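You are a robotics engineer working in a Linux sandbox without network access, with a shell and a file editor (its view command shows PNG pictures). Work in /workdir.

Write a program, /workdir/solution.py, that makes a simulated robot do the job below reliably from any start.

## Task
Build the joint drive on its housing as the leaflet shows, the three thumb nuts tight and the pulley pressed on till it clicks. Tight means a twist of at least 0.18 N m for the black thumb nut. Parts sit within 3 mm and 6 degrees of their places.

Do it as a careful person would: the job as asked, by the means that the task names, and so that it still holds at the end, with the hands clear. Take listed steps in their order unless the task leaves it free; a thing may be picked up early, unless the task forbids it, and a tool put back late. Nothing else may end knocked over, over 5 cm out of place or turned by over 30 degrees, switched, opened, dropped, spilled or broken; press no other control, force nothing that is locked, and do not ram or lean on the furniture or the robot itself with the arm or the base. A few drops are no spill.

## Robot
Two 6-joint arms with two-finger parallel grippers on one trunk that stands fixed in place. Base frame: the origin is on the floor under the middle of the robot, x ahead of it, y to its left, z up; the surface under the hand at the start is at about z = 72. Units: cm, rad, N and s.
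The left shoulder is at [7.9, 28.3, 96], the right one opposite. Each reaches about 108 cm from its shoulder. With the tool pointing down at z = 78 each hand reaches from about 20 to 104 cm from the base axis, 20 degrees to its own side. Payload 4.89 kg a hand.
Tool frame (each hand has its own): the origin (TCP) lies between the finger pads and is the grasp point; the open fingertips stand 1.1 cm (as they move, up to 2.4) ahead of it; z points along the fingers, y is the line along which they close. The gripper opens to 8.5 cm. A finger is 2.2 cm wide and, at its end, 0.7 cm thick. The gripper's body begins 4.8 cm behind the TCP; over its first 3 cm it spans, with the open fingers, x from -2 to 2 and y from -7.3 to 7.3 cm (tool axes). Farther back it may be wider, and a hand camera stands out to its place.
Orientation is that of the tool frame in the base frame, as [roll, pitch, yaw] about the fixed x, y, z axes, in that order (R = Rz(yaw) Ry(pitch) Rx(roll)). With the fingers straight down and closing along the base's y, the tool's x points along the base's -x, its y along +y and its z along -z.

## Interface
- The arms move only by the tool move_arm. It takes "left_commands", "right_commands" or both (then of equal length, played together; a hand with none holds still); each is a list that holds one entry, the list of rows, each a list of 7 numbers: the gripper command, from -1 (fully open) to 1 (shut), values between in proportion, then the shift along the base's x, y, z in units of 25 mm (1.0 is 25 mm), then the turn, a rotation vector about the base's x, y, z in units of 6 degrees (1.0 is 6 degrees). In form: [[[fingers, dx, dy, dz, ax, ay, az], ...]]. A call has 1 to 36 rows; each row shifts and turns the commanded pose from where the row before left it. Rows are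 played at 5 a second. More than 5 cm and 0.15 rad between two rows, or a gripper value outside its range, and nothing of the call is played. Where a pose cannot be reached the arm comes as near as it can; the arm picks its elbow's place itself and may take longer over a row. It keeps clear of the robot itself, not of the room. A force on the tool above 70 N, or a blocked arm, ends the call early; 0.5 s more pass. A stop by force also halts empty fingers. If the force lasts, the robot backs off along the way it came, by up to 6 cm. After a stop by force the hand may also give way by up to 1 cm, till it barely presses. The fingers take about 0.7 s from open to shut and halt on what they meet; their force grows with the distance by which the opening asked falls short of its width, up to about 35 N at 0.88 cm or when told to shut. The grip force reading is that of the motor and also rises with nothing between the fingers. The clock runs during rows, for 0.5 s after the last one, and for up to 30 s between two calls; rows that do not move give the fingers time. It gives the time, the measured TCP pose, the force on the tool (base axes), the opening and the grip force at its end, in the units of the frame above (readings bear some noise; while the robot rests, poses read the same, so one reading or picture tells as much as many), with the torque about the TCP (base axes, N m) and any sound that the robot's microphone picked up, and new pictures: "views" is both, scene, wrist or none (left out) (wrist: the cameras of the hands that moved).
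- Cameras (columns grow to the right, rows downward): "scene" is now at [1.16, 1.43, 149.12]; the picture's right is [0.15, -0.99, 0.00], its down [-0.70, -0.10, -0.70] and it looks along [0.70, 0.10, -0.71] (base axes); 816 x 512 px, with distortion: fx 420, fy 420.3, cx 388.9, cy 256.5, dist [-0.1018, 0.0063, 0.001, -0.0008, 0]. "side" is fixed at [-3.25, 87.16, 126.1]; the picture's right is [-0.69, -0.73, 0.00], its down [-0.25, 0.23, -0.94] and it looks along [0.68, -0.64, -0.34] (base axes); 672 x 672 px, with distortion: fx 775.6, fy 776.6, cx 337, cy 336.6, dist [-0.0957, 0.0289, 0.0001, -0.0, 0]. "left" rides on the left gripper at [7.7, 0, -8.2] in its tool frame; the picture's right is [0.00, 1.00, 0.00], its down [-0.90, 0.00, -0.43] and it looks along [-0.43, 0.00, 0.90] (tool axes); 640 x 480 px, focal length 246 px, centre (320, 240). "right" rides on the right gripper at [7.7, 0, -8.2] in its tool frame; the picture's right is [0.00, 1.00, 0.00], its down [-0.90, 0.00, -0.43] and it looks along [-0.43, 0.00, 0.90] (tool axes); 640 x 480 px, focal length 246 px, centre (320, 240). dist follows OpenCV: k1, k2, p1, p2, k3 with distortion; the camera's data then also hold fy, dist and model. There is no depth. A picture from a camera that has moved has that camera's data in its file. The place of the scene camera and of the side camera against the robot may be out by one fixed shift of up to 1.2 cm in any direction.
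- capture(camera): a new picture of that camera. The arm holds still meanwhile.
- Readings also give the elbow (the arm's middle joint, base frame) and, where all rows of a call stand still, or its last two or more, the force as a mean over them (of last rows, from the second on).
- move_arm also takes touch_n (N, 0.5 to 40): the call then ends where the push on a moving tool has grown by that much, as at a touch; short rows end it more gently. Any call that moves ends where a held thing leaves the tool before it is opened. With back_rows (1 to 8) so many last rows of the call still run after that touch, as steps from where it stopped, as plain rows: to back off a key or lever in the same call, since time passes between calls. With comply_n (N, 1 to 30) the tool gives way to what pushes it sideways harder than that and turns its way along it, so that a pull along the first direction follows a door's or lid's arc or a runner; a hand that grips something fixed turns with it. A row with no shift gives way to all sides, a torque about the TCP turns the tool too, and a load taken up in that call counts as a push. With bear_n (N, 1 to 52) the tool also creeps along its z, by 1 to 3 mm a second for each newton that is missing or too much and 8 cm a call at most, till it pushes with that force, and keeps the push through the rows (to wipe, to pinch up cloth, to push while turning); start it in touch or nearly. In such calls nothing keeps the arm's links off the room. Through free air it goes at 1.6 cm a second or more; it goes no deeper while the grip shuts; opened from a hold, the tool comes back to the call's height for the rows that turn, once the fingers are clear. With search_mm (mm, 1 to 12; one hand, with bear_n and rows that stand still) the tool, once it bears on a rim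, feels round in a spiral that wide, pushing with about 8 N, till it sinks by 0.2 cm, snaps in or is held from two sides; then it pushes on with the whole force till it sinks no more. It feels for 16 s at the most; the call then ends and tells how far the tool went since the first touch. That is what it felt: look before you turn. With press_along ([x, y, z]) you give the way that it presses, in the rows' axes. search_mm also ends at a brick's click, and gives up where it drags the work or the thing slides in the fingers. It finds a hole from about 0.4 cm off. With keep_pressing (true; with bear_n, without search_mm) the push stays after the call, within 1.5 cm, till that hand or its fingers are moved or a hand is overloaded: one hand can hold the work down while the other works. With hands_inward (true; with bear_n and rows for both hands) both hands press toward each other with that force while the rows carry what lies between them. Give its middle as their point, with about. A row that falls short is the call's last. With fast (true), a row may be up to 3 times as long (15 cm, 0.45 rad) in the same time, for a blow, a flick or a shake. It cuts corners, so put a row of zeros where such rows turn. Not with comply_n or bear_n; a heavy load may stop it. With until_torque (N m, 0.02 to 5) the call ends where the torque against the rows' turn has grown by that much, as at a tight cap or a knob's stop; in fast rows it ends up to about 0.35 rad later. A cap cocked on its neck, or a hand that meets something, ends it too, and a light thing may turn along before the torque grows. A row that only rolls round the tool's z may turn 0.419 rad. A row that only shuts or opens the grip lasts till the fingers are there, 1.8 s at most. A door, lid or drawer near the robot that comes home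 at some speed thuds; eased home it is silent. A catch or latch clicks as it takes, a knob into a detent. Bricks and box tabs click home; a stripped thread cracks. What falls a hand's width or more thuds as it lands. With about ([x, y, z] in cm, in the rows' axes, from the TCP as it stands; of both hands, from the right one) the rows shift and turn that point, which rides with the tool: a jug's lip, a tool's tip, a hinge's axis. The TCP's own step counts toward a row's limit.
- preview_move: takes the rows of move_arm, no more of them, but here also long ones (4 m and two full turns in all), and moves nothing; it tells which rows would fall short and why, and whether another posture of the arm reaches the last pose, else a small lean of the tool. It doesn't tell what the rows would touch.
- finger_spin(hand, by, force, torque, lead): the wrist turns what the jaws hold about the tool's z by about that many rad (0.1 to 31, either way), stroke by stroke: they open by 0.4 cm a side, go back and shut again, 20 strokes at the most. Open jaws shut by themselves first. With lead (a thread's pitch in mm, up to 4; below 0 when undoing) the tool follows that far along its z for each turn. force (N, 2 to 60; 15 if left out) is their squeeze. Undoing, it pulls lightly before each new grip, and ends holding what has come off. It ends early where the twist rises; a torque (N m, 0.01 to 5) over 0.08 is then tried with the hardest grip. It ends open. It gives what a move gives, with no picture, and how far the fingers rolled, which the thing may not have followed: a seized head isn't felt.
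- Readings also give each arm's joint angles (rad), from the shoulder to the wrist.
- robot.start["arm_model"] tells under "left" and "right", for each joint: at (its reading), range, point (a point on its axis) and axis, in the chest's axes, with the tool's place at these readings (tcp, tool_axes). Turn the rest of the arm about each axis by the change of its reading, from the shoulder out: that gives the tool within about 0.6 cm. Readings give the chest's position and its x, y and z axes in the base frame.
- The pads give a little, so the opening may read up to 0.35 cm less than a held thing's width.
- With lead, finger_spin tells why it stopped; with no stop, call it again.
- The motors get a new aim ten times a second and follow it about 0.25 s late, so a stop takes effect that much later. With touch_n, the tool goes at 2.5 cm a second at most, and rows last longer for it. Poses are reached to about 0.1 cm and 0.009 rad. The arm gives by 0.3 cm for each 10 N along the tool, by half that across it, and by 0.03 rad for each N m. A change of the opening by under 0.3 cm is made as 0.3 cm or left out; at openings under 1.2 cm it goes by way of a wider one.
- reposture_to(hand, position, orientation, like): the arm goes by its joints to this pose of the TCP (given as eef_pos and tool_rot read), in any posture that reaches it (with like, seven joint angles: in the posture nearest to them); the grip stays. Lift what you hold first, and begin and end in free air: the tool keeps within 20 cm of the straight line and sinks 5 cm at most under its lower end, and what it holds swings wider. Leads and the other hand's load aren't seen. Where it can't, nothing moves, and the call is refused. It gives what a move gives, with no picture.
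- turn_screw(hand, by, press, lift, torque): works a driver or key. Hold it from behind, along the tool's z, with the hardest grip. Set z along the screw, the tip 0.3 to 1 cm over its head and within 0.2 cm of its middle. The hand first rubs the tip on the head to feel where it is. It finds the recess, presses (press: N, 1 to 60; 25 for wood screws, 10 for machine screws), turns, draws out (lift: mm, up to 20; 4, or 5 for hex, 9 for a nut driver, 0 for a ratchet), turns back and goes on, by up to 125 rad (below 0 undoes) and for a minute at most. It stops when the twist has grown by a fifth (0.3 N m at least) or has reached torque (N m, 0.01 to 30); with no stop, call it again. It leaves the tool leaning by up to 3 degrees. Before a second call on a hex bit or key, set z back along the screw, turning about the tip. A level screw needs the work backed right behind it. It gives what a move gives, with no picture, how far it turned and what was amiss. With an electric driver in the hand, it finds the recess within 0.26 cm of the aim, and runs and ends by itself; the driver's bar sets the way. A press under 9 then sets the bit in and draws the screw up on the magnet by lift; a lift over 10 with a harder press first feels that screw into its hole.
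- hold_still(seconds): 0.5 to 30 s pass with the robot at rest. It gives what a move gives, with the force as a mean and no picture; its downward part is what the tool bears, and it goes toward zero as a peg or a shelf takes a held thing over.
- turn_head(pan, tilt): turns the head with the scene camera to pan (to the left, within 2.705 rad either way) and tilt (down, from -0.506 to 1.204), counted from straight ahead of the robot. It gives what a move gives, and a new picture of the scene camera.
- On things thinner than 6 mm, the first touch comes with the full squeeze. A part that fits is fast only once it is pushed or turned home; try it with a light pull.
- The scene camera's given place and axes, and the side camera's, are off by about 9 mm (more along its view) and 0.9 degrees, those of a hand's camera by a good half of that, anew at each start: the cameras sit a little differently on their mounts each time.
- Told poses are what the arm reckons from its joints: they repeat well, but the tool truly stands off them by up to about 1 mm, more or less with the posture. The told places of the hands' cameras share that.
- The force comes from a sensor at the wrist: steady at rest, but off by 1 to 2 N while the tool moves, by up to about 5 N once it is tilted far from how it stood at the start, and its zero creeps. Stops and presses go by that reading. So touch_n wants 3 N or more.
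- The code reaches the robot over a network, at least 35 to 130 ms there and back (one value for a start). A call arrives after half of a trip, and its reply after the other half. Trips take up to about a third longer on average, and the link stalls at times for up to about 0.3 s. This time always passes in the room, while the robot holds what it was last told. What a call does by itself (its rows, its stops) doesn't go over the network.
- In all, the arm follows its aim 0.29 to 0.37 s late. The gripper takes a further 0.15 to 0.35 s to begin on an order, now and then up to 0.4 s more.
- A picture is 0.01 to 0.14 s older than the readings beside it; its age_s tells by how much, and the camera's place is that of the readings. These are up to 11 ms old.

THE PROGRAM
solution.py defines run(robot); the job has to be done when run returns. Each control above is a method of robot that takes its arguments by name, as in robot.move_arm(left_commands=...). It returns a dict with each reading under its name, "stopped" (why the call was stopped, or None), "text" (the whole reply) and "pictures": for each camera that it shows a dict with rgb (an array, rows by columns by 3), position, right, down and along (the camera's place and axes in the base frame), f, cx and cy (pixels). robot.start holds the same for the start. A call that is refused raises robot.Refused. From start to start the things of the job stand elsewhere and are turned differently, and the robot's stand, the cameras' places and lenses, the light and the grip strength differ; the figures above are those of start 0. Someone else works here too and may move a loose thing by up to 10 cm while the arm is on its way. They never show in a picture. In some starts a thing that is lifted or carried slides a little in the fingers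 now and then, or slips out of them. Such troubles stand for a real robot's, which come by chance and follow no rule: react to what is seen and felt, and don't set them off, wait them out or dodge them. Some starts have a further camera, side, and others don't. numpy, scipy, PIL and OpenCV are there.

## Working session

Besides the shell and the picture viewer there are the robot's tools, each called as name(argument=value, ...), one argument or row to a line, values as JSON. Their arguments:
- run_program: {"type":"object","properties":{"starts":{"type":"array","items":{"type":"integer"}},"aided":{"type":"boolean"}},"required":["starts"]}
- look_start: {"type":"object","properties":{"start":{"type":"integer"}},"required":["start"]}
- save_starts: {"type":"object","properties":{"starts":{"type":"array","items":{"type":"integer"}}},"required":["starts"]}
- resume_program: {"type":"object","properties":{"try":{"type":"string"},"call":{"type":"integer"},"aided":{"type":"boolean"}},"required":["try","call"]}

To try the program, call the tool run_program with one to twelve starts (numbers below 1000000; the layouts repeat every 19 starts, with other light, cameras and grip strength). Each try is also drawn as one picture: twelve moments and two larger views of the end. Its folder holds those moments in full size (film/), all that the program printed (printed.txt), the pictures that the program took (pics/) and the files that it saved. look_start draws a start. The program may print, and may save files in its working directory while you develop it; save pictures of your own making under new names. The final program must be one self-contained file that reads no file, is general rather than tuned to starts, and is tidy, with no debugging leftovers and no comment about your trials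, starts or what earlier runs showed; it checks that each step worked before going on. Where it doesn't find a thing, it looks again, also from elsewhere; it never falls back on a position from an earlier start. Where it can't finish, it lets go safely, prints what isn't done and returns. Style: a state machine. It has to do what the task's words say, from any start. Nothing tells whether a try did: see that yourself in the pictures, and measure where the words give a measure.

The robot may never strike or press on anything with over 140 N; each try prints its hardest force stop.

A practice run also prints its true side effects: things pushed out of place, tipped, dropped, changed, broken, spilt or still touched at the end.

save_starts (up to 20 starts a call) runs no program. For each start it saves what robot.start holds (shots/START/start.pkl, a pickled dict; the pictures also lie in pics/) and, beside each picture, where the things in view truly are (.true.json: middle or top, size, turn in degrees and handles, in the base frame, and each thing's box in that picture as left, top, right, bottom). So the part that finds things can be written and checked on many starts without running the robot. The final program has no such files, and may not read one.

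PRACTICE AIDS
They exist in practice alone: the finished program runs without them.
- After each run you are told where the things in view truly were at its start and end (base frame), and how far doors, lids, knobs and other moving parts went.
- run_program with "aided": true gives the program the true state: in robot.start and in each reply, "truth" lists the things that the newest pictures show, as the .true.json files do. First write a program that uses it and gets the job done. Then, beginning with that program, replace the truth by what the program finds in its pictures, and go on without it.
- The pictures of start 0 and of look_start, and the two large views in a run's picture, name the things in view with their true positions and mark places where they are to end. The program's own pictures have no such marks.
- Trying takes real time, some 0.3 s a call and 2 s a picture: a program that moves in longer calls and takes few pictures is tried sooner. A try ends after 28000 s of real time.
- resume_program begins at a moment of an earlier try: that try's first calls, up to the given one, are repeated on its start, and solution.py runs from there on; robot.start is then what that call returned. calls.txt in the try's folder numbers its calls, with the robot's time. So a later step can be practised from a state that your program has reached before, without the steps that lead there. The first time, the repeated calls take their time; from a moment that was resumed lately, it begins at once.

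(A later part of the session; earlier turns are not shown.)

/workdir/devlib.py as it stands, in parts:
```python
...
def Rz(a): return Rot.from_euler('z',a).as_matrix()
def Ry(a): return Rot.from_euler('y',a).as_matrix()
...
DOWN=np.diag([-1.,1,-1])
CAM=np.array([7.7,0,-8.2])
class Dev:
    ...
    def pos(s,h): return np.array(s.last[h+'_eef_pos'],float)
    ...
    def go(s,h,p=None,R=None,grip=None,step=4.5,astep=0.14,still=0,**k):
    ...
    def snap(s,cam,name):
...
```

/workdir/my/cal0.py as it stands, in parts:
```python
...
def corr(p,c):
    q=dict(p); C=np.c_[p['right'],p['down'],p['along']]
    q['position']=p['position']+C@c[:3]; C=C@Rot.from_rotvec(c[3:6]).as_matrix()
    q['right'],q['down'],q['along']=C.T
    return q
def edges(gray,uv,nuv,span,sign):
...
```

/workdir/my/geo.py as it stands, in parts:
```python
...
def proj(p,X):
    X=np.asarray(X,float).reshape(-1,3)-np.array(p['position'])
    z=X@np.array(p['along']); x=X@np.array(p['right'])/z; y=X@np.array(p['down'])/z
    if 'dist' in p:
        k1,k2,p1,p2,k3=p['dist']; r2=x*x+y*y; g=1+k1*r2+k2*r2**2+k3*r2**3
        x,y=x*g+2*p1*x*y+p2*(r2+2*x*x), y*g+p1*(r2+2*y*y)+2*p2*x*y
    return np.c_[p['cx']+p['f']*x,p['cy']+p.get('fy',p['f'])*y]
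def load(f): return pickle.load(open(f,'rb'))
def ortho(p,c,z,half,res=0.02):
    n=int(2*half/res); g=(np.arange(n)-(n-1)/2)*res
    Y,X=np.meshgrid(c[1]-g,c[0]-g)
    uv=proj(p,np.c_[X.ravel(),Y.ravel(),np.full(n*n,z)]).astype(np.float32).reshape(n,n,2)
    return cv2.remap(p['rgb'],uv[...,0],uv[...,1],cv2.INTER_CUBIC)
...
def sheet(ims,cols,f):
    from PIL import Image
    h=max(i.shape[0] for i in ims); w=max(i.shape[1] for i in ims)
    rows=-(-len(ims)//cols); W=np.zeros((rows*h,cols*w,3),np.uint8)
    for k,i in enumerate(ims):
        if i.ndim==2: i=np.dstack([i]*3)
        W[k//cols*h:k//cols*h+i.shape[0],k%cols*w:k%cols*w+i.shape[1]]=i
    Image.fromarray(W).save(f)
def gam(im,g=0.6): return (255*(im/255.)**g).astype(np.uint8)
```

```bash
cd /workdir; cut -c1-330 runs/004_start0/printed.txt
```

```text
go 2.3 [62.01, 25.02, 79.94] [3.138, -0.005, -3.141] F [-0.2, 0.2, 0.8] T [-0.05, -0.01, 0.0] w 0.0 28.0 None []
2.255767583847046
dict_keys(['stopped', 'text', 't', 'left_eef_pos', 'left_tool_rot', 'left_contact_force', 'left_ft_torque', 'left_opening', 'left_finger_force', 'left_joint angles', 'left_elbow', 'right_eef_pos', 'right_tool_rot', 'right_contact_force', 'right_ft_torque', 'right_opening', 'right_finger_force', 'right_joint angles', 'right_elbow
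(array([54.33, 24.96, 88.16]), 1.24, ['stopped', 'text', 'taken', 'truth', 'pictures'])
zero 3.3 [62.02, 25.01, 79.95] [3.14, -0.003, -3.141] F [-0.1, 0.2, 1.0] T [-0.05, 0.02, 0.0] w 0.0 27.6 None []
[54.34 24.95 88.15]
zero 4.3 [62.02, 25.01, 79.95] [3.14, -0.003, -3.141] F [-0.2, 0.2, 0.8] T [-0.05, -0.01, 0.01] w 0.0 27.2 None []
[54.34 24.95 88.15]
x+.03 5.3 [62.02, 25.01, 79.95] [3.14, -0.003, -3.141] F [-0.2, 0.2, 0.9] T [-0.05, -0.01, 0.0] w 0.0 27.6 None []
[54.34 24.95 88.15]
x+.03 6.4 [62.11, 25.02, 79.94] [3.14, -0.003, -3.141] F [-0.2, 0.1, 0.7] T [-0.03, 0.02, 0.01] w 0.0 26.9 None []
[54.46 24.98 88.16]
x+.03 7.4 [62.11, 25.01, 79.94] [3.14, -0.003, -3.141] F [-0.4, 0.0, 0.8] T [-0.01, -0.01, 0.01] w 0.0 27.2 None []
[54.46 24.97 88.16]
x+.03 8.4 [62.11, 25.01, 79.94] [3.14, -0.003, -3.141] F [-0.3, 0.1, 0.6] T [-0.02, 0.0, 0.01] w 0.0 27.3 None []
[54.46 24.97 88.16]
y-.05 9.4 [62.11, 25.01, 79.94] [3.14, -0.003, -3.141] F [-0.4, 0.1, 0.8] T [-0.02, -0.01, 0.01] w 0.0 27.9 None []
[54.46 24.97 88.16]
y-.05 10.5 [62.12, 24.9, 79.94] [3.14, -0.003, -3.141] F [-0.3, 0.1, 0.6] T [-0.02, 0.01, 0.02] w 0.0 27.6 None []
[54.48 24.87 88.15]
y-.05 11.5 [62.12, 24.9, 79.94] [3.14, -0.003, -3.141] F [-0.3, 0.0, 0.5] T [-0.01, 0.0, 0.01] w 0.0 27.4 None []
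[54.48 24.87 88.15]
go 12.5 [61.96, 24.99, 75.59] [-3.137, 0.002, -3.141] F [-0.3, -0.1, 0.7] T [0.02, 0.0, 0.0] w 0.0 26.9 None []
touch 15.9 [62.01, 25.01, 74.35] [-3.137, 0.003, -3.141] F [-0.2, 0.3, 0.6] T [-0.07, 0.01, 0.01] w 0.0 27.3 stopped in row 14 (left hand): the force on the tool changed by as much as was asked; the commanded pose now lies on the row's line, as far along as the tool got ["stopped in row 14 (left hand): the force on the tool chan
hold 17.0 [62.01, 25.01, 74.35] [-3.137, 0.003, -3.141] F [-0.3, 0.4, 0.6] T [-0.08, 0.0, 0.0] w 0.0 27.0 None []
z-.1 18.3 [62.01, 25.01, 74.35] [-3.137, 0.003, -3.141] F [-0.6, 0.4, 3.2] T [-0.06, 0.04, 0.0] w 0.0 27.1 None []
z-.1 19.6 [62.01, 25.01, 74.34] [-3.137, 0.002, -3.141] F [-1.2, 0.7, 5.5] T [-0.08, 0.08, 0.0] w 0.0 27.4 None []
z-.1 20.9 [62.01, 25.01, 74.34] [-3.137, 0.002, -3.141] F [-1.8, 0.9, 8.0] T [-0.08, 0.12, 0.0] w 0.0 27.5 None []
z+.1 22.3 [62.01, 25.01, 74.34] [-3.137, 0.002, -3.141] F [-1.3, 0.8, 5.7] T [-0.08, 0.07, -0.01] w 0.0 27.0 None []
z+.1 23.6 [62.01, 25.01, 74.34] [-3.137, 0.003, -3.141] F [-0.7, 0.5, 3.2] T [-0.07, 0.04, 0.01] w 0.0 27.6 None []
z+.1 24.9 [62.01, 25.01, 74.35] [-3.137, 0.003, -3.141] F [-0.3, 0.4, 0.6] T [-0.06, -0.01, 0.0] w 0.0 27.4 None []
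z+.1 26.2 [62.01, 25.02, 74.45] [-3.137, 0.003, -3.141] F [-0.4, 0.3, 0.8] T [-0.06, -0.02, 0.01] w 0.0 27.7 None []
z+.1 27.6 [62.04, 25.0, 74.58] [-3.137, 0.003, -3.141] F [-0.3, 0.1, 0.8] T [-0.03, -0.02, 0.01] w 0.0 27.4 None []
z+.1 28.9 [62.01, 25.0, 74.69] [-3.137, 0.003, -3.141] F [-0.4, 0.0, 0.8] T [-0.01, -0.03, -0.01] w 0.0 27.4 None []
g0.8 32.2 [62.03, 25.0, 85.96] [-3.136, 0.004, -3.141] F [-0.5, -0.1, -0.1] T [0.02, -0.05, -0.04] w 0.8 0.0 None []
g0.6 34.2 [62.03, 25.0, 85.96] [-3.136, 0.004, -3.141] F [-0.5, 0.1, 0.0] T [-0.03, -0.05, -0.04] w 1.68 0.1 None []
g0.4 35.9 [62.03, 25.0, 85.96] [-3.136, 0.004, -3.141] F [-0.6, -0.1, -0.1] T [0.0, -0.05, -0.04] w 2.6 0.0 None []
g0.2 37.7 [62.03, 25.0, 85.96] [-3.136, 0.004, -3.141] F [-0.7, -0.1, -0.3] T [0.01, -0.07, -0.03] w 3.4 0.1 None []
g0 39.7 [62.03, 25.0, 85.96] [-3.136, 0.004, -3.141] F [-0.6, 0.0, 0.0] T [0.0, -0.05, -0.03] w 4.28 0.0 None []
g-0.5 41.9 [62.03, 25.0, 85.96] [-3.136, 0.004, -3.141] F [-0.5, 0.1, -0.2] T [-0.01, -0.04, -0.03] w 6.4 0.1 None []
g-1 43.8 [62.03, 25.0, 85.96] [-3.136, 0.004, -3.141] F [-0.7, 0.1, -0.2] T [-0.02, -0.08, -0.04] w 8.48 0.0 None []
plate 51.7 [78.81, 8.76, 79.85] [-3.137, -0.005, 3.136] F [-0.3, -0.3, 1.4] T [0.04, 0.01, 0.01] w 0.0 26.5 stopped in row 15 (left hand): the force on the tool changed by as much as was asked; the commanded pose now lies on the row's line, as far along as the tool got ["stopped in row 15 (left hand): the force on the tool chang
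hold 52.8 [78.82, 8.75, 79.85] [-3.137, -0.005, 3.136] F [-0.2, -0.1, 1.1] T [0.0, -0.02, 0.0] w 0.0 26.5 None []
tip 59.1 [80.95, 8.75, 81.55] [-3.137, -0.007, 3.136] F [-0.1, 0.7, 1.1] T [-0.07, 0.04, -0.01] w 0.0 26.5 stopped in row 18 (left hand): the force on the tool changed by as much as was asked; the commanded pose now lies on the row's line, as far along as the tool got ["stopped in row 18 (left hand): the force on the tool change
hold 60.2 [80.96, 8.75, 81.55] [-3.136, -0.005, 3.136] F [-0.1, 0.7, 0.8] T [-0.07, 0.04, -0.01] w 0.0 26.7 None []
pre 63.5 [80.97, 8.74, 82.99] [3.138, 0.004, -2.569] F [-0.3, -0.1, -0.1] T [0.01, -0.01, -0.02] w 2.08 0.0 None []
down 65.7 [80.98, 8.75, 80.1] [-3.138, -0.002, -2.56] F [-0.5, 0.0, 0.3] T [0.01, -0.06, 0.0] w 2.08 0.1 None []
shut 68.0 [80.98, 8.74, 80.11] [-3.136, -0.002, -2.56] F [0.2, -0.7, 0.5] T [-0.04, -0.06, 0.02] w 0.64 34.7 None []
lift 70.2 [80.91, 8.82, 81.02] [3.138, 0.002, -2.569] F [-0.4, 0.1, -5.2] T [-0.03, -0.03, -0.02] w 0.64 34.5 None []
hold 72.3 [80.91, 8.82, 81.02] [3.138, 0.002, -2.569] F [-0.1, 0.0, -5.0] T [-0.01, 0.0, -0.02] w 0.64 34.9 None []
move 75.2 [73.98, 8.71, 81.03] [3.135, -0.005, -2.56] F [0.0, 0.1, -5.0] T [0.0, 0.03, 0.0] w 0.64 34.4 None []
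down 77.8 [73.97, 8.78, 80.1] [-3.138, 0.0, -2.569] F [-0.5, -0.1, -2.2] T [-0.04, 0.06, -0.01] w 0.64 34.1 None []
open 79.9 [73.97, 8.79, 80.1] [-3.138, 0.0, -2.569] F [-0.5, 0.0, 0.5] T [0.0, -0.03, 0.02] w 2.12 0.1 None []
```

```bash
cd /workdir; cat > solution.py <<'EOF'
import sys,time; sys.path.insert(0,'/workdir')
from devlib import *
def run(robot):
    D=Dev(robot); t0=time.time(); print('wall',t0)
    for h,s in (('left',1),('right',-1)): D.go(h,[66,24*s,100],DOWN)
    D.snap('left','sv_l0'); D.snap('right','sv_r0')
    for h,s in (('left',1),('right',-1)): D.go(h,[87,22*s,100],DOWN)
    D.snap('left','sv_l1'); D.snap('right','sv_r1')
    print('wall',time.time()-t0,D.last['t'])
    T={t['name']:t['centre'] for t in robot.start['truth']}
    if 'red pulley' not in T: return
    D.go('left',[60,40,100])
    def look(h,name,t,yaw,dist,tilt=0,elev=0):
        R=Rz(math.radians(yaw))@Ry(-math.radians(tilt))@DOWN
        dirn=Rz(math.radians(yaw))@Ry(-math.radians(elev))@np.array([0,0,-1.])
        cam=np.array(t)-dirn*dist
        p=cam-R@CAM
        cur=D.pos(h)
        z=max(85,p[2],cur[2])
        D.go(h,[cur[0],cur[1],z]); D.go(h,[p[0],p[1],z],R)
        o=D.go(h,p,R,still=2)
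        D.snap(h,name)
    H=[81,-1.4,77.5]; h='right'
    look(h,'h0',H,0,18,0,25); look(h,'h1',H,80,18,0,25); look(h,'h2',H,-80,18,0,25); look(h,'h3',H,20,17,45,62); look(h,'h4',H,-100,16,0,10)
    look(h,'h5',[81,-1.4,76],-10,19,65,80)
    for n,t in dict(cam=[72.1,-16.9,73],bear=[67.2,3.2,73],disc=[81.5,-25.8,73],flange=[74.1,-38.2,74.5],nut=[62,-13.3,74],pulley=[65.1,-28.9,73.6],pin=[59.8,6.7,74]).items():
        look(h,n+'_top',t,0,12.5 if n in('disc','flange') else 10.8)
        look(h,n+'_side',[t[0],t[1],73],0,15,55,66)
    print('wall',time.time()-t0,D.last['t'])
EOF
```

```text
(no output)
```

run_program(
  starts=[16,3,8,10],
  aided=true,
)

```text
start 16: the program ran to its end; ended at 113 s after 89 calls; force stops 0; side effects: none; picture: runs/005_start16/film.png
truly, at the start (base frame, cm): drive housing middle [80.8, -1.4, 76.6], turned 63.0 degrees; brass cam middle [72.1, -16.9, 72.5], turned -180.0 degrees; ball bearing middle [67.2, 3.2, 72.5], turned 162.0 degrees; orange lobed disc middle [81.5, -25.8, 73.1], turned -157.0 degrees; steel pin middle [79.3, -15.2, 73.2], turned -152.0 degrees; steel pin middle [66.0, -1.6, 73.2], turned 59.0 degrees; steel pin middle [70.7, -4.9, 73.2], turned 77.0 degrees; steel pin middle [72.5, 9.7, 73.2], turned -135.0 degrees; steel pin middle [59.8, 6.7, 73.2], turned 52.0 degrees; steel pin middle [78.4, 18.5, 73.2], turned 4.0 degrees; blue output flange middle [74.1, -38.2, 74.1], turned -59.0 degrees; white cover middle [91.1, 23.2, 72.9], turned -94.0 degrees; black thumb nut middle [84.4, -34.7, 73.0], turned -169.0 degrees; black thumb nut middle [84.4, -14.6, 73.0], turned -19.0 degrees; black thumb nut middle [62.0, -13.3, 73.0], turned -42.0 degrees; red pulley middle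 [65.1, -28.9, 72.8], turned -149.0 degrees
truly, at the end (base frame, cm): drive housing middle [80.8, -1.4, 76.6], turned 63.0 degrees; brass cam middle [72.1, -16.9, 72.5], turned -180.0 degrees; ball bearing middle [67.2, 3.2, 72.5], turned 162.0 degrees; orange lobed disc middle [81.5, -25.8, 73.1], turned -157.0 degrees; steel pin middle [94.4, 8.2, 73.2], turned 86.0 degrees; steel pin middle [79.3, -15.2, 73.2], turned -152.0 degrees; steel pin middle [66.0, -1.6, 73.2], turned 59.0 degrees; steel pin middle [70.7, -4.9, 73.2], turned 77.0 degrees; steel pin middle [72.5, 9.7, 73.2], turned -135.0 degrees; steel pin middle [59.8, 6.7, 73.2], turned 52.0 degrees; steel pin middle [78.4, 18.5, 73.2], turned 4.0 degrees; blue output flange middle [74.1, -38.2, 74.1], turned -59.0 degrees; white cover middle [91.1, 23.2, 72.9], turned -94.0 degrees; black thumb nut middle [84.4, -34.7, 73.0], turned -169.0 degrees; black thumb nut middle [84.4, -14.6, 73.0], turned -19.0 degrees; black thumb nut middle [62.0, -13.3, 73.0], turned -42.0 degrees
wall 1798162619.0251076
wall 12.33805227279663 6.1
wall 150.68598699569702 113.3

start 3: the program ran to its end; ended at 7 s after 8 calls; force stops 0; side effects: none; picture: runs/005_start3/film.png
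truly, at the start (base frame, cm): drive housing middle [70.1, -7.2, 76.6], turned 85.0 degrees; brass cam middle [99.5, -24.9, 72.5], turned 46.0 degrees; ball bearing middle [90.5, -21.1, 72.5], turned -32.0 degrees; orange lobed disc middle [80.4, -27.5, 73.1], turned 158.0 degrees; steel pin middle [64.5, 22.0, 73.2], turned -23.0 degrees; steel pin middle [93.2, 29.5, 73.2], turned -156.0 degrees; steel pin middle [81.5, 25.3, 73.2], turned -160.0 degrees; steel pin middle [81.3, 5.3, 73.2], turned -64.0 degrees; steel pin middle [88.4, -6.7, 73.2], turned -133.0 degrees; steel pin middle [71.1, 5.3, 73.2], turned -144.0 degrees; steel pin middle [64.4, 15.9, 73.2], turned 75.0 degrees; blue output flange middle [105.3, -37.5, 74.1], turned -59.0 degrees; white cover middle [92.7, 15.8, 72.9], turned -22.0 degrees; black thumb nut middle [96.6, -19.2, 73.0], turned 69.0 degrees; black thumb nut middle [92.2, -2.1, 73.0], turned 34.0 degrees; black thumb nut middle [70.3, -19.0, 73.0], turned 123.0 degrees
truly, at the end (base frame, cm): drive housing middle [70.1, -7.2, 76.6], turned 85.0 degrees; brass cam middle [99.5, -24.9, 72.5], turned 46.0 degrees; ball bearing middle [90.5, -21.1, 72.5], turned -32.0 degrees; orange lobed disc middle [80.4, -27.5, 73.1], turned 158.0 degrees; steel pin middle [64.5, 22.0, 73.2], turned -23.0 degrees; steel pin middle [93.2, 29.5, 73.2], turned -156.0 degrees; steel pin middle [81.5, 25.3, 73.2], turned -160.0 degrees; steel pin middle [81.3, 5.3, 73.2], turned -64.0 degrees; steel pin middle [88.4, -6.7, 73.2], turned -133.0 degrees; steel pin middle [71.1, 5.3, 73.2], turned -144.0 degrees; steel pin middle [64.4, 15.9, 73.2], turned 75.0 degrees; blue output flange middle [105.3, -37.5, 74.1], turned -59.0 degrees;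 white cover middle [92.7, 15.8, 72.9], turned -22.0 degrees; black thumb nut middle [96.6, -19.2, 73.0], turned 69.0 degrees; black thumb nut middle [92.2, -2.1, 73.0], turned 34.0 degrees; black thumb nut middle [70.3, -19.0, 73.0], turned 123.0 degrees
wall 1798162617.7804503
wall 13.747165203094482 7.0

start 8: the program ran to its end; ended at 7 s after 8 calls; force stops 0; side effects: none; picture: runs/005_start8/film.png
truly, at the start (base frame, cm): drive housing middle [94.1, 7.2, 76.6], turned -94.0 degrees; brass cam middle [76.4, -37.1, 72.5], turned 65.0 degrees; ball bearing middle [80.8, 7.2, 72.5], turned 51.0 degrees; orange lobed disc middle [89.6, -12.5, 73.1], turned -88.0 degrees; steel pin middle [81.8, 30.4, 73.2], turned -76.0 degrees; steel pin middle [94.0, 31.7, 73.2], turned 46.0 degrees; steel pin middle [78.3, 14.0, 73.2], turned 42.0 degrees; steel pin middle [84.8, 19.0, 73.2], turned -19.0 degrees; steel pin middle [94.9, 21.0, 73.2], turned -78.0 degrees; steel pin middle [74.5, 17.5, 73.2], turned 149.0 degrees; steel pin middle [89.7, 17.4, 73.2], turned 37.0 degrees; blue output flange middle [96.2, -24.0, 74.1], turned -42.0 degrees; white cover middle [69.1, 8.0, 72.9], turned 111.0 degrees; black thumb nut middle [75.2, -2.5, 73.0], turned 80.0 degrees; black thumb nut middle [84.3, 14.1, 73.0], turned 148.0 degrees; black thumb nut middle [88.1, -3.5, 73.0], turned 96.0 degrees
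truly, at the end (base frame, cm): drive housing middle [94.1, 7.2, 76.6], turned -94.0 degrees; brass cam middle [76.4, -37.1, 72.5], turned 65.0 degrees; ball bearing middle [80.8, 7.2, 72.5], turned 51.0 degrees; orange lobed disc middle [89.6, -12.5, 73.1], turned -88.0 degrees; steel pin middle [81.8, 30.4, 73.2], turned -76.0 degrees; steel pin middle [94.0, 31.7, 73.2], turned 46.0 degrees; steel pin middle [78.3, 14.0, 73.2], turned 42.0 degrees; steel pin middle [84.8, 19.0, 73.2], turned -19.0 degrees; steel pin middle [94.9, 21.0, 73.2], turned -78.0 degrees; steel pin middle [74.5, 17.5, 73.2], turned 149.0 degrees; steel pin middle [89.7, 17.4, 73.2], turned 37.0 degrees; blue output flange middle [96.2, -24.0, 74.1], turned -42.0 degrees; white cover middle [69.1, 8.0, 72.9], turned 111.0 degrees; black thumb nut middle [75.2, -2.5, 73.0], turned 80.0 degrees; black thumb nut middle [84.3, 14.1, 73.0], turned 148.0 degrees; black thumb nut middle [88.1, -3.5, 73.0], turned 96.0 degrees
wall 1798162618.0226169
wall 13.148037672042847 6.8

start 10: the program ran to its end; ended at 7 s after 8 calls; force stops 0; side effects: none; picture: runs/005_start10/film.png
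truly, at the start (base frame, cm): drive housing middle [64.9, -6.1, 76.6], turned 31.0 degrees; brass cam middle [90.6, -22.2, 72.5], turned -102.0 degrees; ball bearing middle [97.1, -46.2, 72.5], turned -49.0 degrees; orange lobed disc middle [98.5, -31.7, 73.1], turned 170.0 degrees; steel pin middle [75.7, 1.0, 73.2], turned 110.0 degrees; steel pin middle [86.2, -5.8, 73.2], turned -63.0 degrees; steel pin middle [95.3, -7.1, 73.2], turned -75.0 degrees; steel pin middle [85.9, 4.4, 73.2], turned 58.0 degrees; steel pin middle [68.8, -16.8, 73.2], turned -27.0 degrees; steel pin middle [77.0, -7.8, 73.2], turned -160.0 degrees; steel pin middle [73.1, 22.5, 73.2], turned -133.0 degrees; blue output flange middle [68.7, -36.4, 74.1], turned -20.0 degrees; white cover middle [88.0, 19.6, 72.9], turned -163.0 degrees; black thumb nut middle [81.7, -23.3, 73.0], turned -112.0 degrees; black thumb nut middle [82.3, -18.4, 73.0], turned 164.0 degrees; black thumb nut middle [91.1, -15.1, 73.0], turned 125.0 degrees
truly, at the end (base frame, cm): drive housing middle [64.9, -6.1, 76.6], turned 31.0 degrees; brass cam middle [90.6, -22.2, 72.5], turned -102.0 degrees; ball bearing middle [97.1, -46.2, 72.5], turned -49.0 degrees; orange lobed disc middle [98.5, -31.7, 73.1], turned 170.0 degrees; steel pin middle [75.7, 1.0, 73.2], turned 110.0 degrees; steel pin middle [86.2, -5.8, 73.2], turned -63.0 degrees; steel pin middle [95.3, -7.1, 73.2], turned -75.0 degrees; steel pin middle [85.9, 4.4, 73.2], turned 58.0 degrees; steel pin middle [68.8, -16.8, 73.2], turned -27.0 degrees; steel pin middle [77.0, -7.8, 73.2], turned -160.0 degrees; steel pin middle [73.1, 22.5, 73.2], turned -133.0 degrees; blue output flange middle [68.7, -36.4, 74.1], turned -20.0 degrees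; white cover middle [88.0, 19.6, 72.9], turned -163.0 degrees; black thumb nut middle [81.7, -23.3, 73.0], turned -112.0 degrees; black thumb nut middle [82.3, -18.4, 73.0], turned 164.0 degrees; black thumb nut middle [91.1, -15.1, 73.0], turned 125.0 degrees
wall 1798162615.8951662
wall 13.508536100387573 7.0
```

```bash
cd /workdir; ls runs; cat runs/*_start{16,3,8,10}/printed.txt
```

```text
002_start0
003_start0
004_start0
005_start10
005_start16
005_start3
005_start8
wall 1798162619.0251076
wall 12.33805227279663 6.1
wall 150.68598699569702 113.3
wall 1798162617.7804503
wall 13.747165203094482 7.0
wall 1798162618.0226169
wall 13.148037672042847 6.8
wall 1798162615.8951662
wall 13.508536100387573 7.0
```

```bash
cd /workdir; python3 -c "
import sys; sys.path.insert(0,'my')
from geo import *
sheet([load(f'runs/005_start{s}/{n}.pkl')['rgb'] for s,n in [(3,'sv_r0'),(3,'sv_r1'),(8,'sv_l0'),(8,'sv_l1')]],2,'my/a.png')
"
```

```text
(no output)
```

View /workdir/my/a.png

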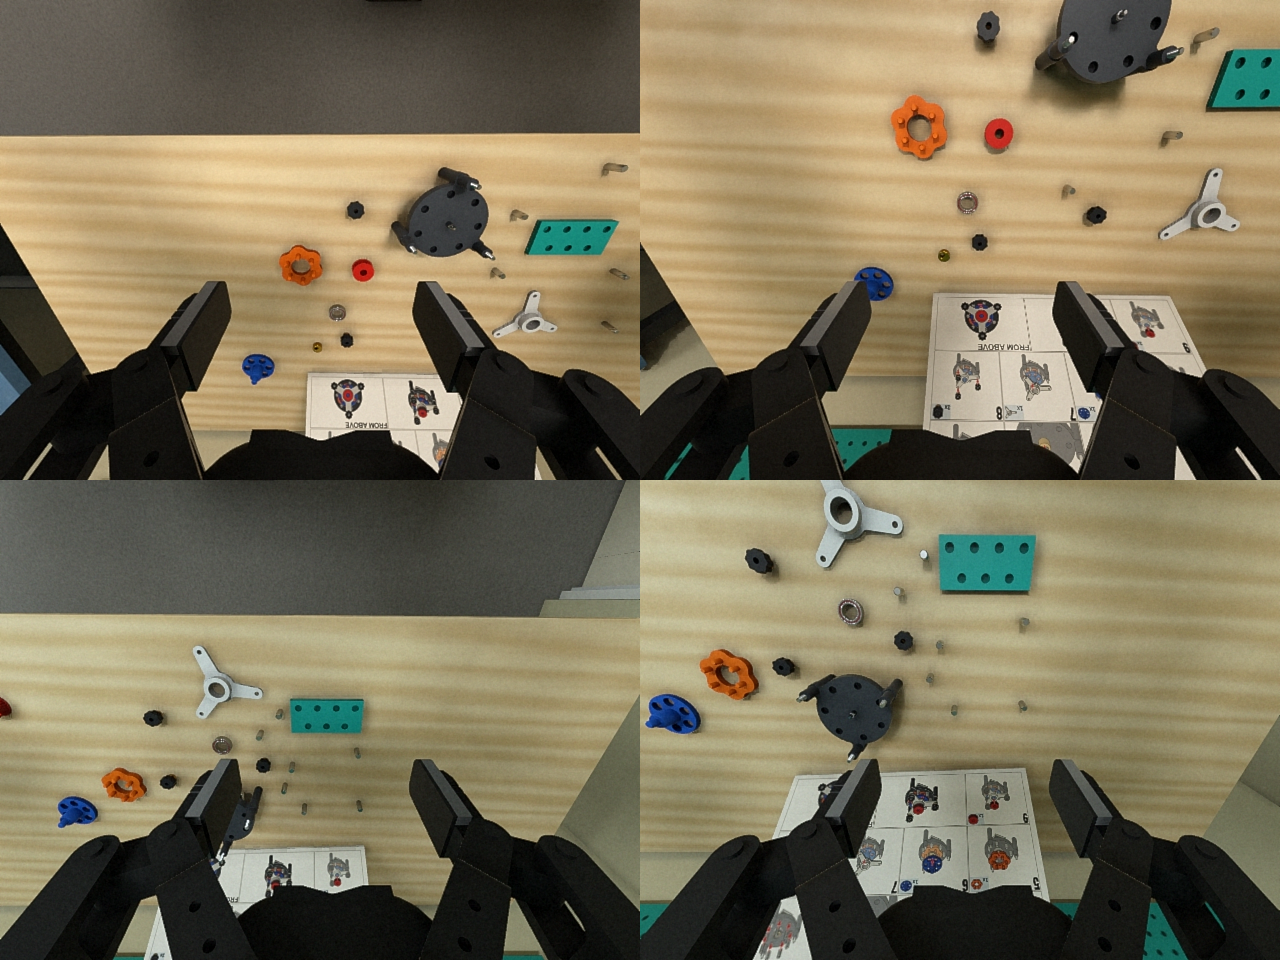

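```bash
cd /workdir; cat > my/cal2.py <<'EOF'
import sys; sys.path.insert(0,'my')
from cal0 import *
R='runs/005_start16/'
names=['h0','h1','h2','h3','h4']
V=[load(R+n+'.pkl') for n in names]
G=[cv2.GaussianBlur(p['rgb'].astype(np.float32).mean(2),(0,0),.6) for p in V]
th=np.linspace(0,2*np.pi,24,endpoint=False)
def pts(x,dr=0):
    a=x[9]+np.arange(7)*2*np.pi/7
    X=x[6]+x[10]*np.cos(a)[:,None]+(x[11]+dr)*np.cos(th); Y=x[7]+x[10]*np.sin(a)[:,None]+(x[11]+dr)*np.sin(th)
    return np.c_[X.ravel(),Y.ravel(),np.full(X.size,x[8])]
x=np.r_[np.zeros(6),81.0,-1.4,77.5,np.radians(63),4,0.5]
# per-view init by brute force
ctr=[]
for p,g in zip(V,G):
    best=[]
    for dx in np.arange(-2,2,.1):
        for dy in np.arange(-2,2,.1):
            y=x.copy(); y[6]+=dx;y[7]+=dy
            a=proj(p,pts(y,-.2));b=proj(p,pts(y,.2))
            d=np.clip(ndi.map_coordinates(g,b.T[::-1],order=1)-ndi.map_coordinates(g,a.T[::-1],order=1),-15,15).mean()
            best.append((d,dx,dy))
    print(max(best)); ctr.append(max(best)[1:])
for it,span in enumerate([3,3,3,2,2]):
    O=[]
    for k,(p,g) in enumerate(zip(V,G)):
        q=corr(p,x[:6]); y=x.copy()
        if it==0: y[6:8]+=ctr[k]
        uv=proj(q,pts(y)); n=proj(q,pts(y,.02))-uv
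        t=np.roll(uv.reshape(7,-1,2),-1,1)-np.roll(uv.reshape(7,-1,2),1,1); t=t.reshape(-1,2); nn=np.c_[t[:,1],-t[:,0]]; nn/=np.linalg.norm(nn,axis=1)[:,None]; nn*=np.sign((nn*n).sum(1))[:,None]
        e,s=edges(g,uv,nn,span,1); O.append((e,nn,np.clip(s/6,0,1)))
    def res(x):
        return np.concatenate([((proj(corr(p,x[:6]),pts(x))-e)*n).sum(1)*w for p,(e,n,w) in zip(V,O)])
    r=least_squares(res,x,loss='soft_l1',f_scale=.3); x=r.x
    print(x[:3],np.degrees(x[3:6]),x[6:9],np.degrees(x[9]),x[10:],np.sqrt((r.fun.reshape(len(V),-1)**2).mean(1)))
np.save('my/cal_right16.npy',x)
EOF
python3 my/cal2.py
cat > my/meas.py <<'EOF'
import sys; sys.path.insert(0,'my')
from cal0 import *
def gridded(p,c,z,half,size=700,step=.5,g=.8):
    res=2*half/size
    im=gam(ortho(p,c,z,half,res),g).copy(); n=im.shape[0]
    for k in np.arange(-int(half/step),int(half/step)+1):
        u=int(round((n-1)/2+k*step/res))
        for k2 in np.arange(-int(half/step),int(half/step)+1):
            v=int(round((n-1)/2+k2*step/res)); cv2.drawMarker(im,(u,v),(0,255,0),0,5 if k or k2 else 15,1)
    return im
def elevation(p,c,half,z0,z1,res,g=.7):
    d=np.array(c[:2])-p['position'][:2]; d/=np.linalg.norm(d); s=np.array([d[1],-d[0]])
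    a=np.arange(-half,half,res); z=np.arange(z1,z0,-res); A,Z=np.meshgrid(a,z)
    uv=proj(p,np.c_[c[0]+A.ravel()*s[0],c[1]+A.ravel()*s[1],Z.ravel()]).astype(np.float32).reshape(*A.shape,2)
    im=gam(cv2.remap(p['rgb'],uv[...,0],uv[...,1],cv2.INTER_CUBIC),g).copy()
    for zz in np.arange(np.ceil(z0*2)/2,z1,.5):
        v=int(round((z1-zz)/res)); cv2.putText(im,'%.1f'%(zz-72),(0,v+4),0,.4,(0,0,255))
        for aa in np.arange(-int(half*2)/2,half,.5): cv2.drawMarker(im,(int(round((aa+half)/res)),v),(0,255,0),0,5 if aa else 11,1)
    return im
EOF
```

```text
(np.float32(14.526631), np.float64(1.0000000000000027), np.float64(-0.09999999999999831))
(np.float32(14.504746), np.float64(0.30000000000000204), np.float64(0.10000000000000187))
(np.float32(14.815063), np.float64(0.9000000000000026), np.float64(-0.7999999999999989))
(np.float32(8.981522), np.float64(1.300000000000003), np.float64(0.10000000000000187))
(np.float32(14.672317), np.float64(0.9000000000000026), np.float64(-0.6999999999999988))
[-0.312 -0.213  0.372] [ 0.397  0.052 -0.497] [81.537 -1.756 77.68 ] 63.28181220196291 [3.986 0.483] [0.247 0.275 0.221 0.912 0.318]
[-0.289 -0.237  0.382] [ 0.349 -0.033 -0.34 ] [81.539 -1.749 77.664] 63.09814634460855 [4.006 0.503] [0.135 0.118 0.136 0.631 0.135]
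[-0.29  -0.236  0.38 ] [ 0.353 -0.029 -0.334] [81.539 -1.748 77.664] 63.097696026384654 [4.006 0.503] [0.14  0.116 0.138 0.658 0.133]
[-0.285 -0.245  0.384] [ 0.327 -0.046 -0.354] [81.539 -1.748 77.661] 63.11429087208131 [4.006 0.503] [0.139 0.117 0.138 0.297 0.132]
[-0.285 -0.245  0.383] [ 0.328 -0.047 -0.356] [81.539 -1.748 77.661] 63.115658240596304 [4.006 0.503] [0.139 0.116 0.138 0.29  0.132]
```

```bash
cd /workdir; cat > my/m1.py <<'EOF'
import sys; sys.path.insert(0,'my')
from meas import *
R='runs/005_start16/'; x=np.load('my/cal_right16.npy')
def L(n):
    q=corr(load(R+n+'.pkl'),x[:6]); q['position']=q['position']-[0,0,.16]; return q
sheet([elevation(L('h5'),x[6:8],7,71.5,82.5,.0125), ],1,'my/a.png')
sheet([elevation(L('disc_side'),[81.5,-25.8],4,71,75.5,.0115),elevation(L('flange_side'),[74.1,-38.2],4,71,76.6,.0115),
 elevation(L('nut_side'),[62,-13.3],2,71.5,74.7,.007),elevation(L('pulley_side'),[65.1,-28.9],2.2,71.5,74.7,.007),elevation(L('pin_side'),[59.8,6.7],2,71.5,74.7,.007),elevation(L('cam_side'),[72.1,-16.9],2,71.5,74.7,.007)],2,'my/b.png')
EOF
python3 my/m1.py
```

```text
(no output)
```

View /workdir/my/a.png

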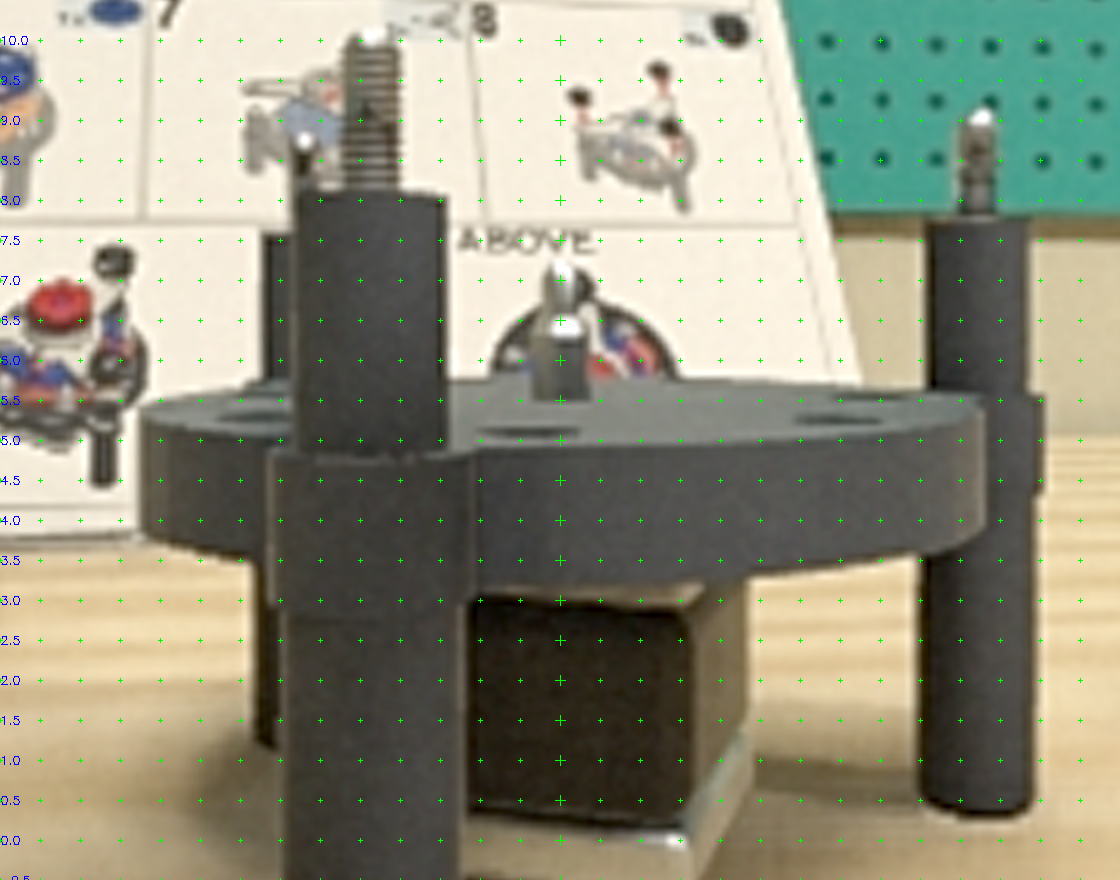

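View /workdir/my/b.png

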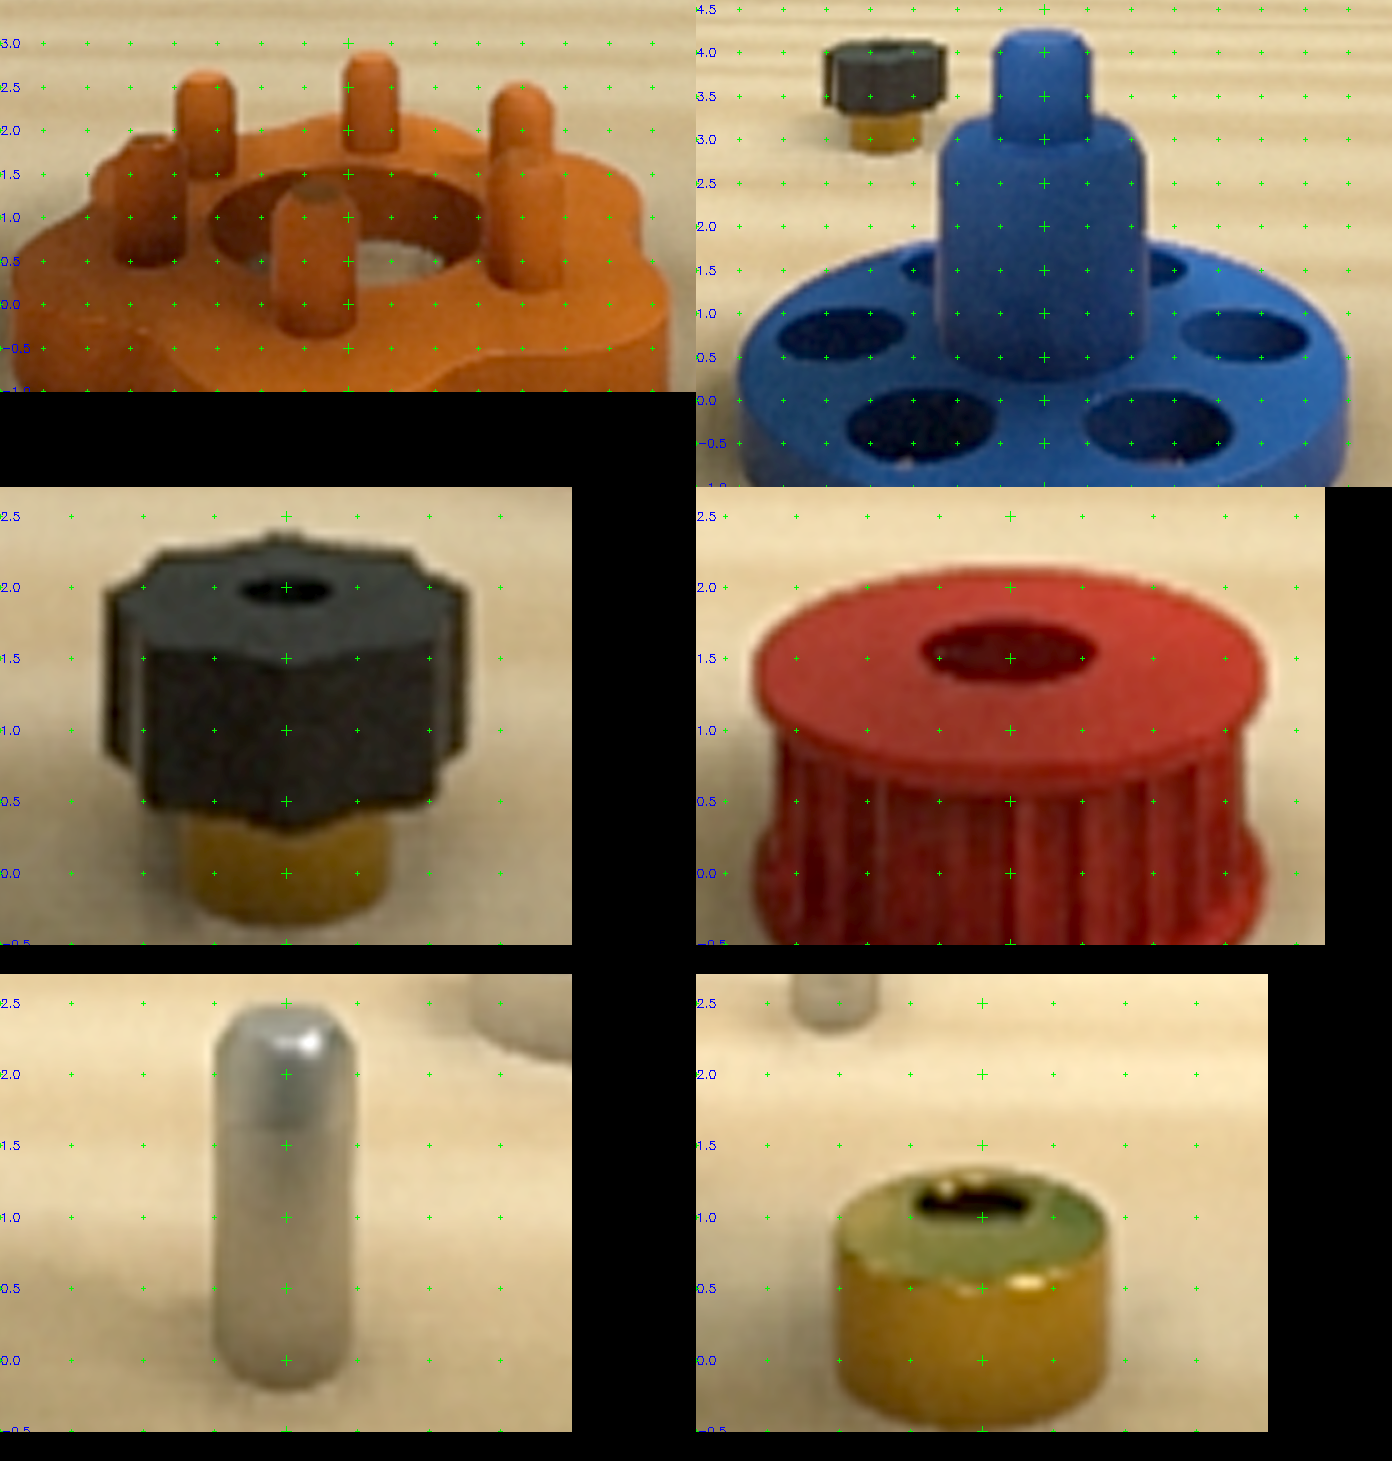

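```bash
cd /workdir; cat > my/m2.py <<'EOF'
import sys; sys.path.insert(0,'my')
from meas import *
R='runs/005_start16/'; x=np.load('my/cal_right16.npy'); x0=np.load('my/cal_left0.npy')
def L(n):
    q=corr(load(R+n+'.pkl'),x[:6]); q['position']=q['position']-[0,0,.16]; return q
cov=corr(load('runs/003_start0/cover_top.pkl'),x0[:6])
sheet([gridded(L('disc_top'),[81.5,-25.8],73,4,500),gridded(L('flange_top'),[74.1,-38.2],72.7,4,500),gridded(L('cam_top'),[72.1,-16.9],73,1.5,500),
 gridded(L('nut_top'),[62,-13.3],74,1.5,500),gridded(L('pulley_top'),[65.1,-28.9],73.6,2,500),gridded(L('bear_top'),[67.2,3.2],73,2,500),
 gridded(cov,[92.3,33],72.6,8,500,1),gridded(L('h4'),x[6:8],77.5,7,500,1),gridded(L('pin_top'),[59.8,6.7],74.4,1,500)],3,'my/a.png')
EOF
python3 my/m2.py
```

```text
(no output)
```

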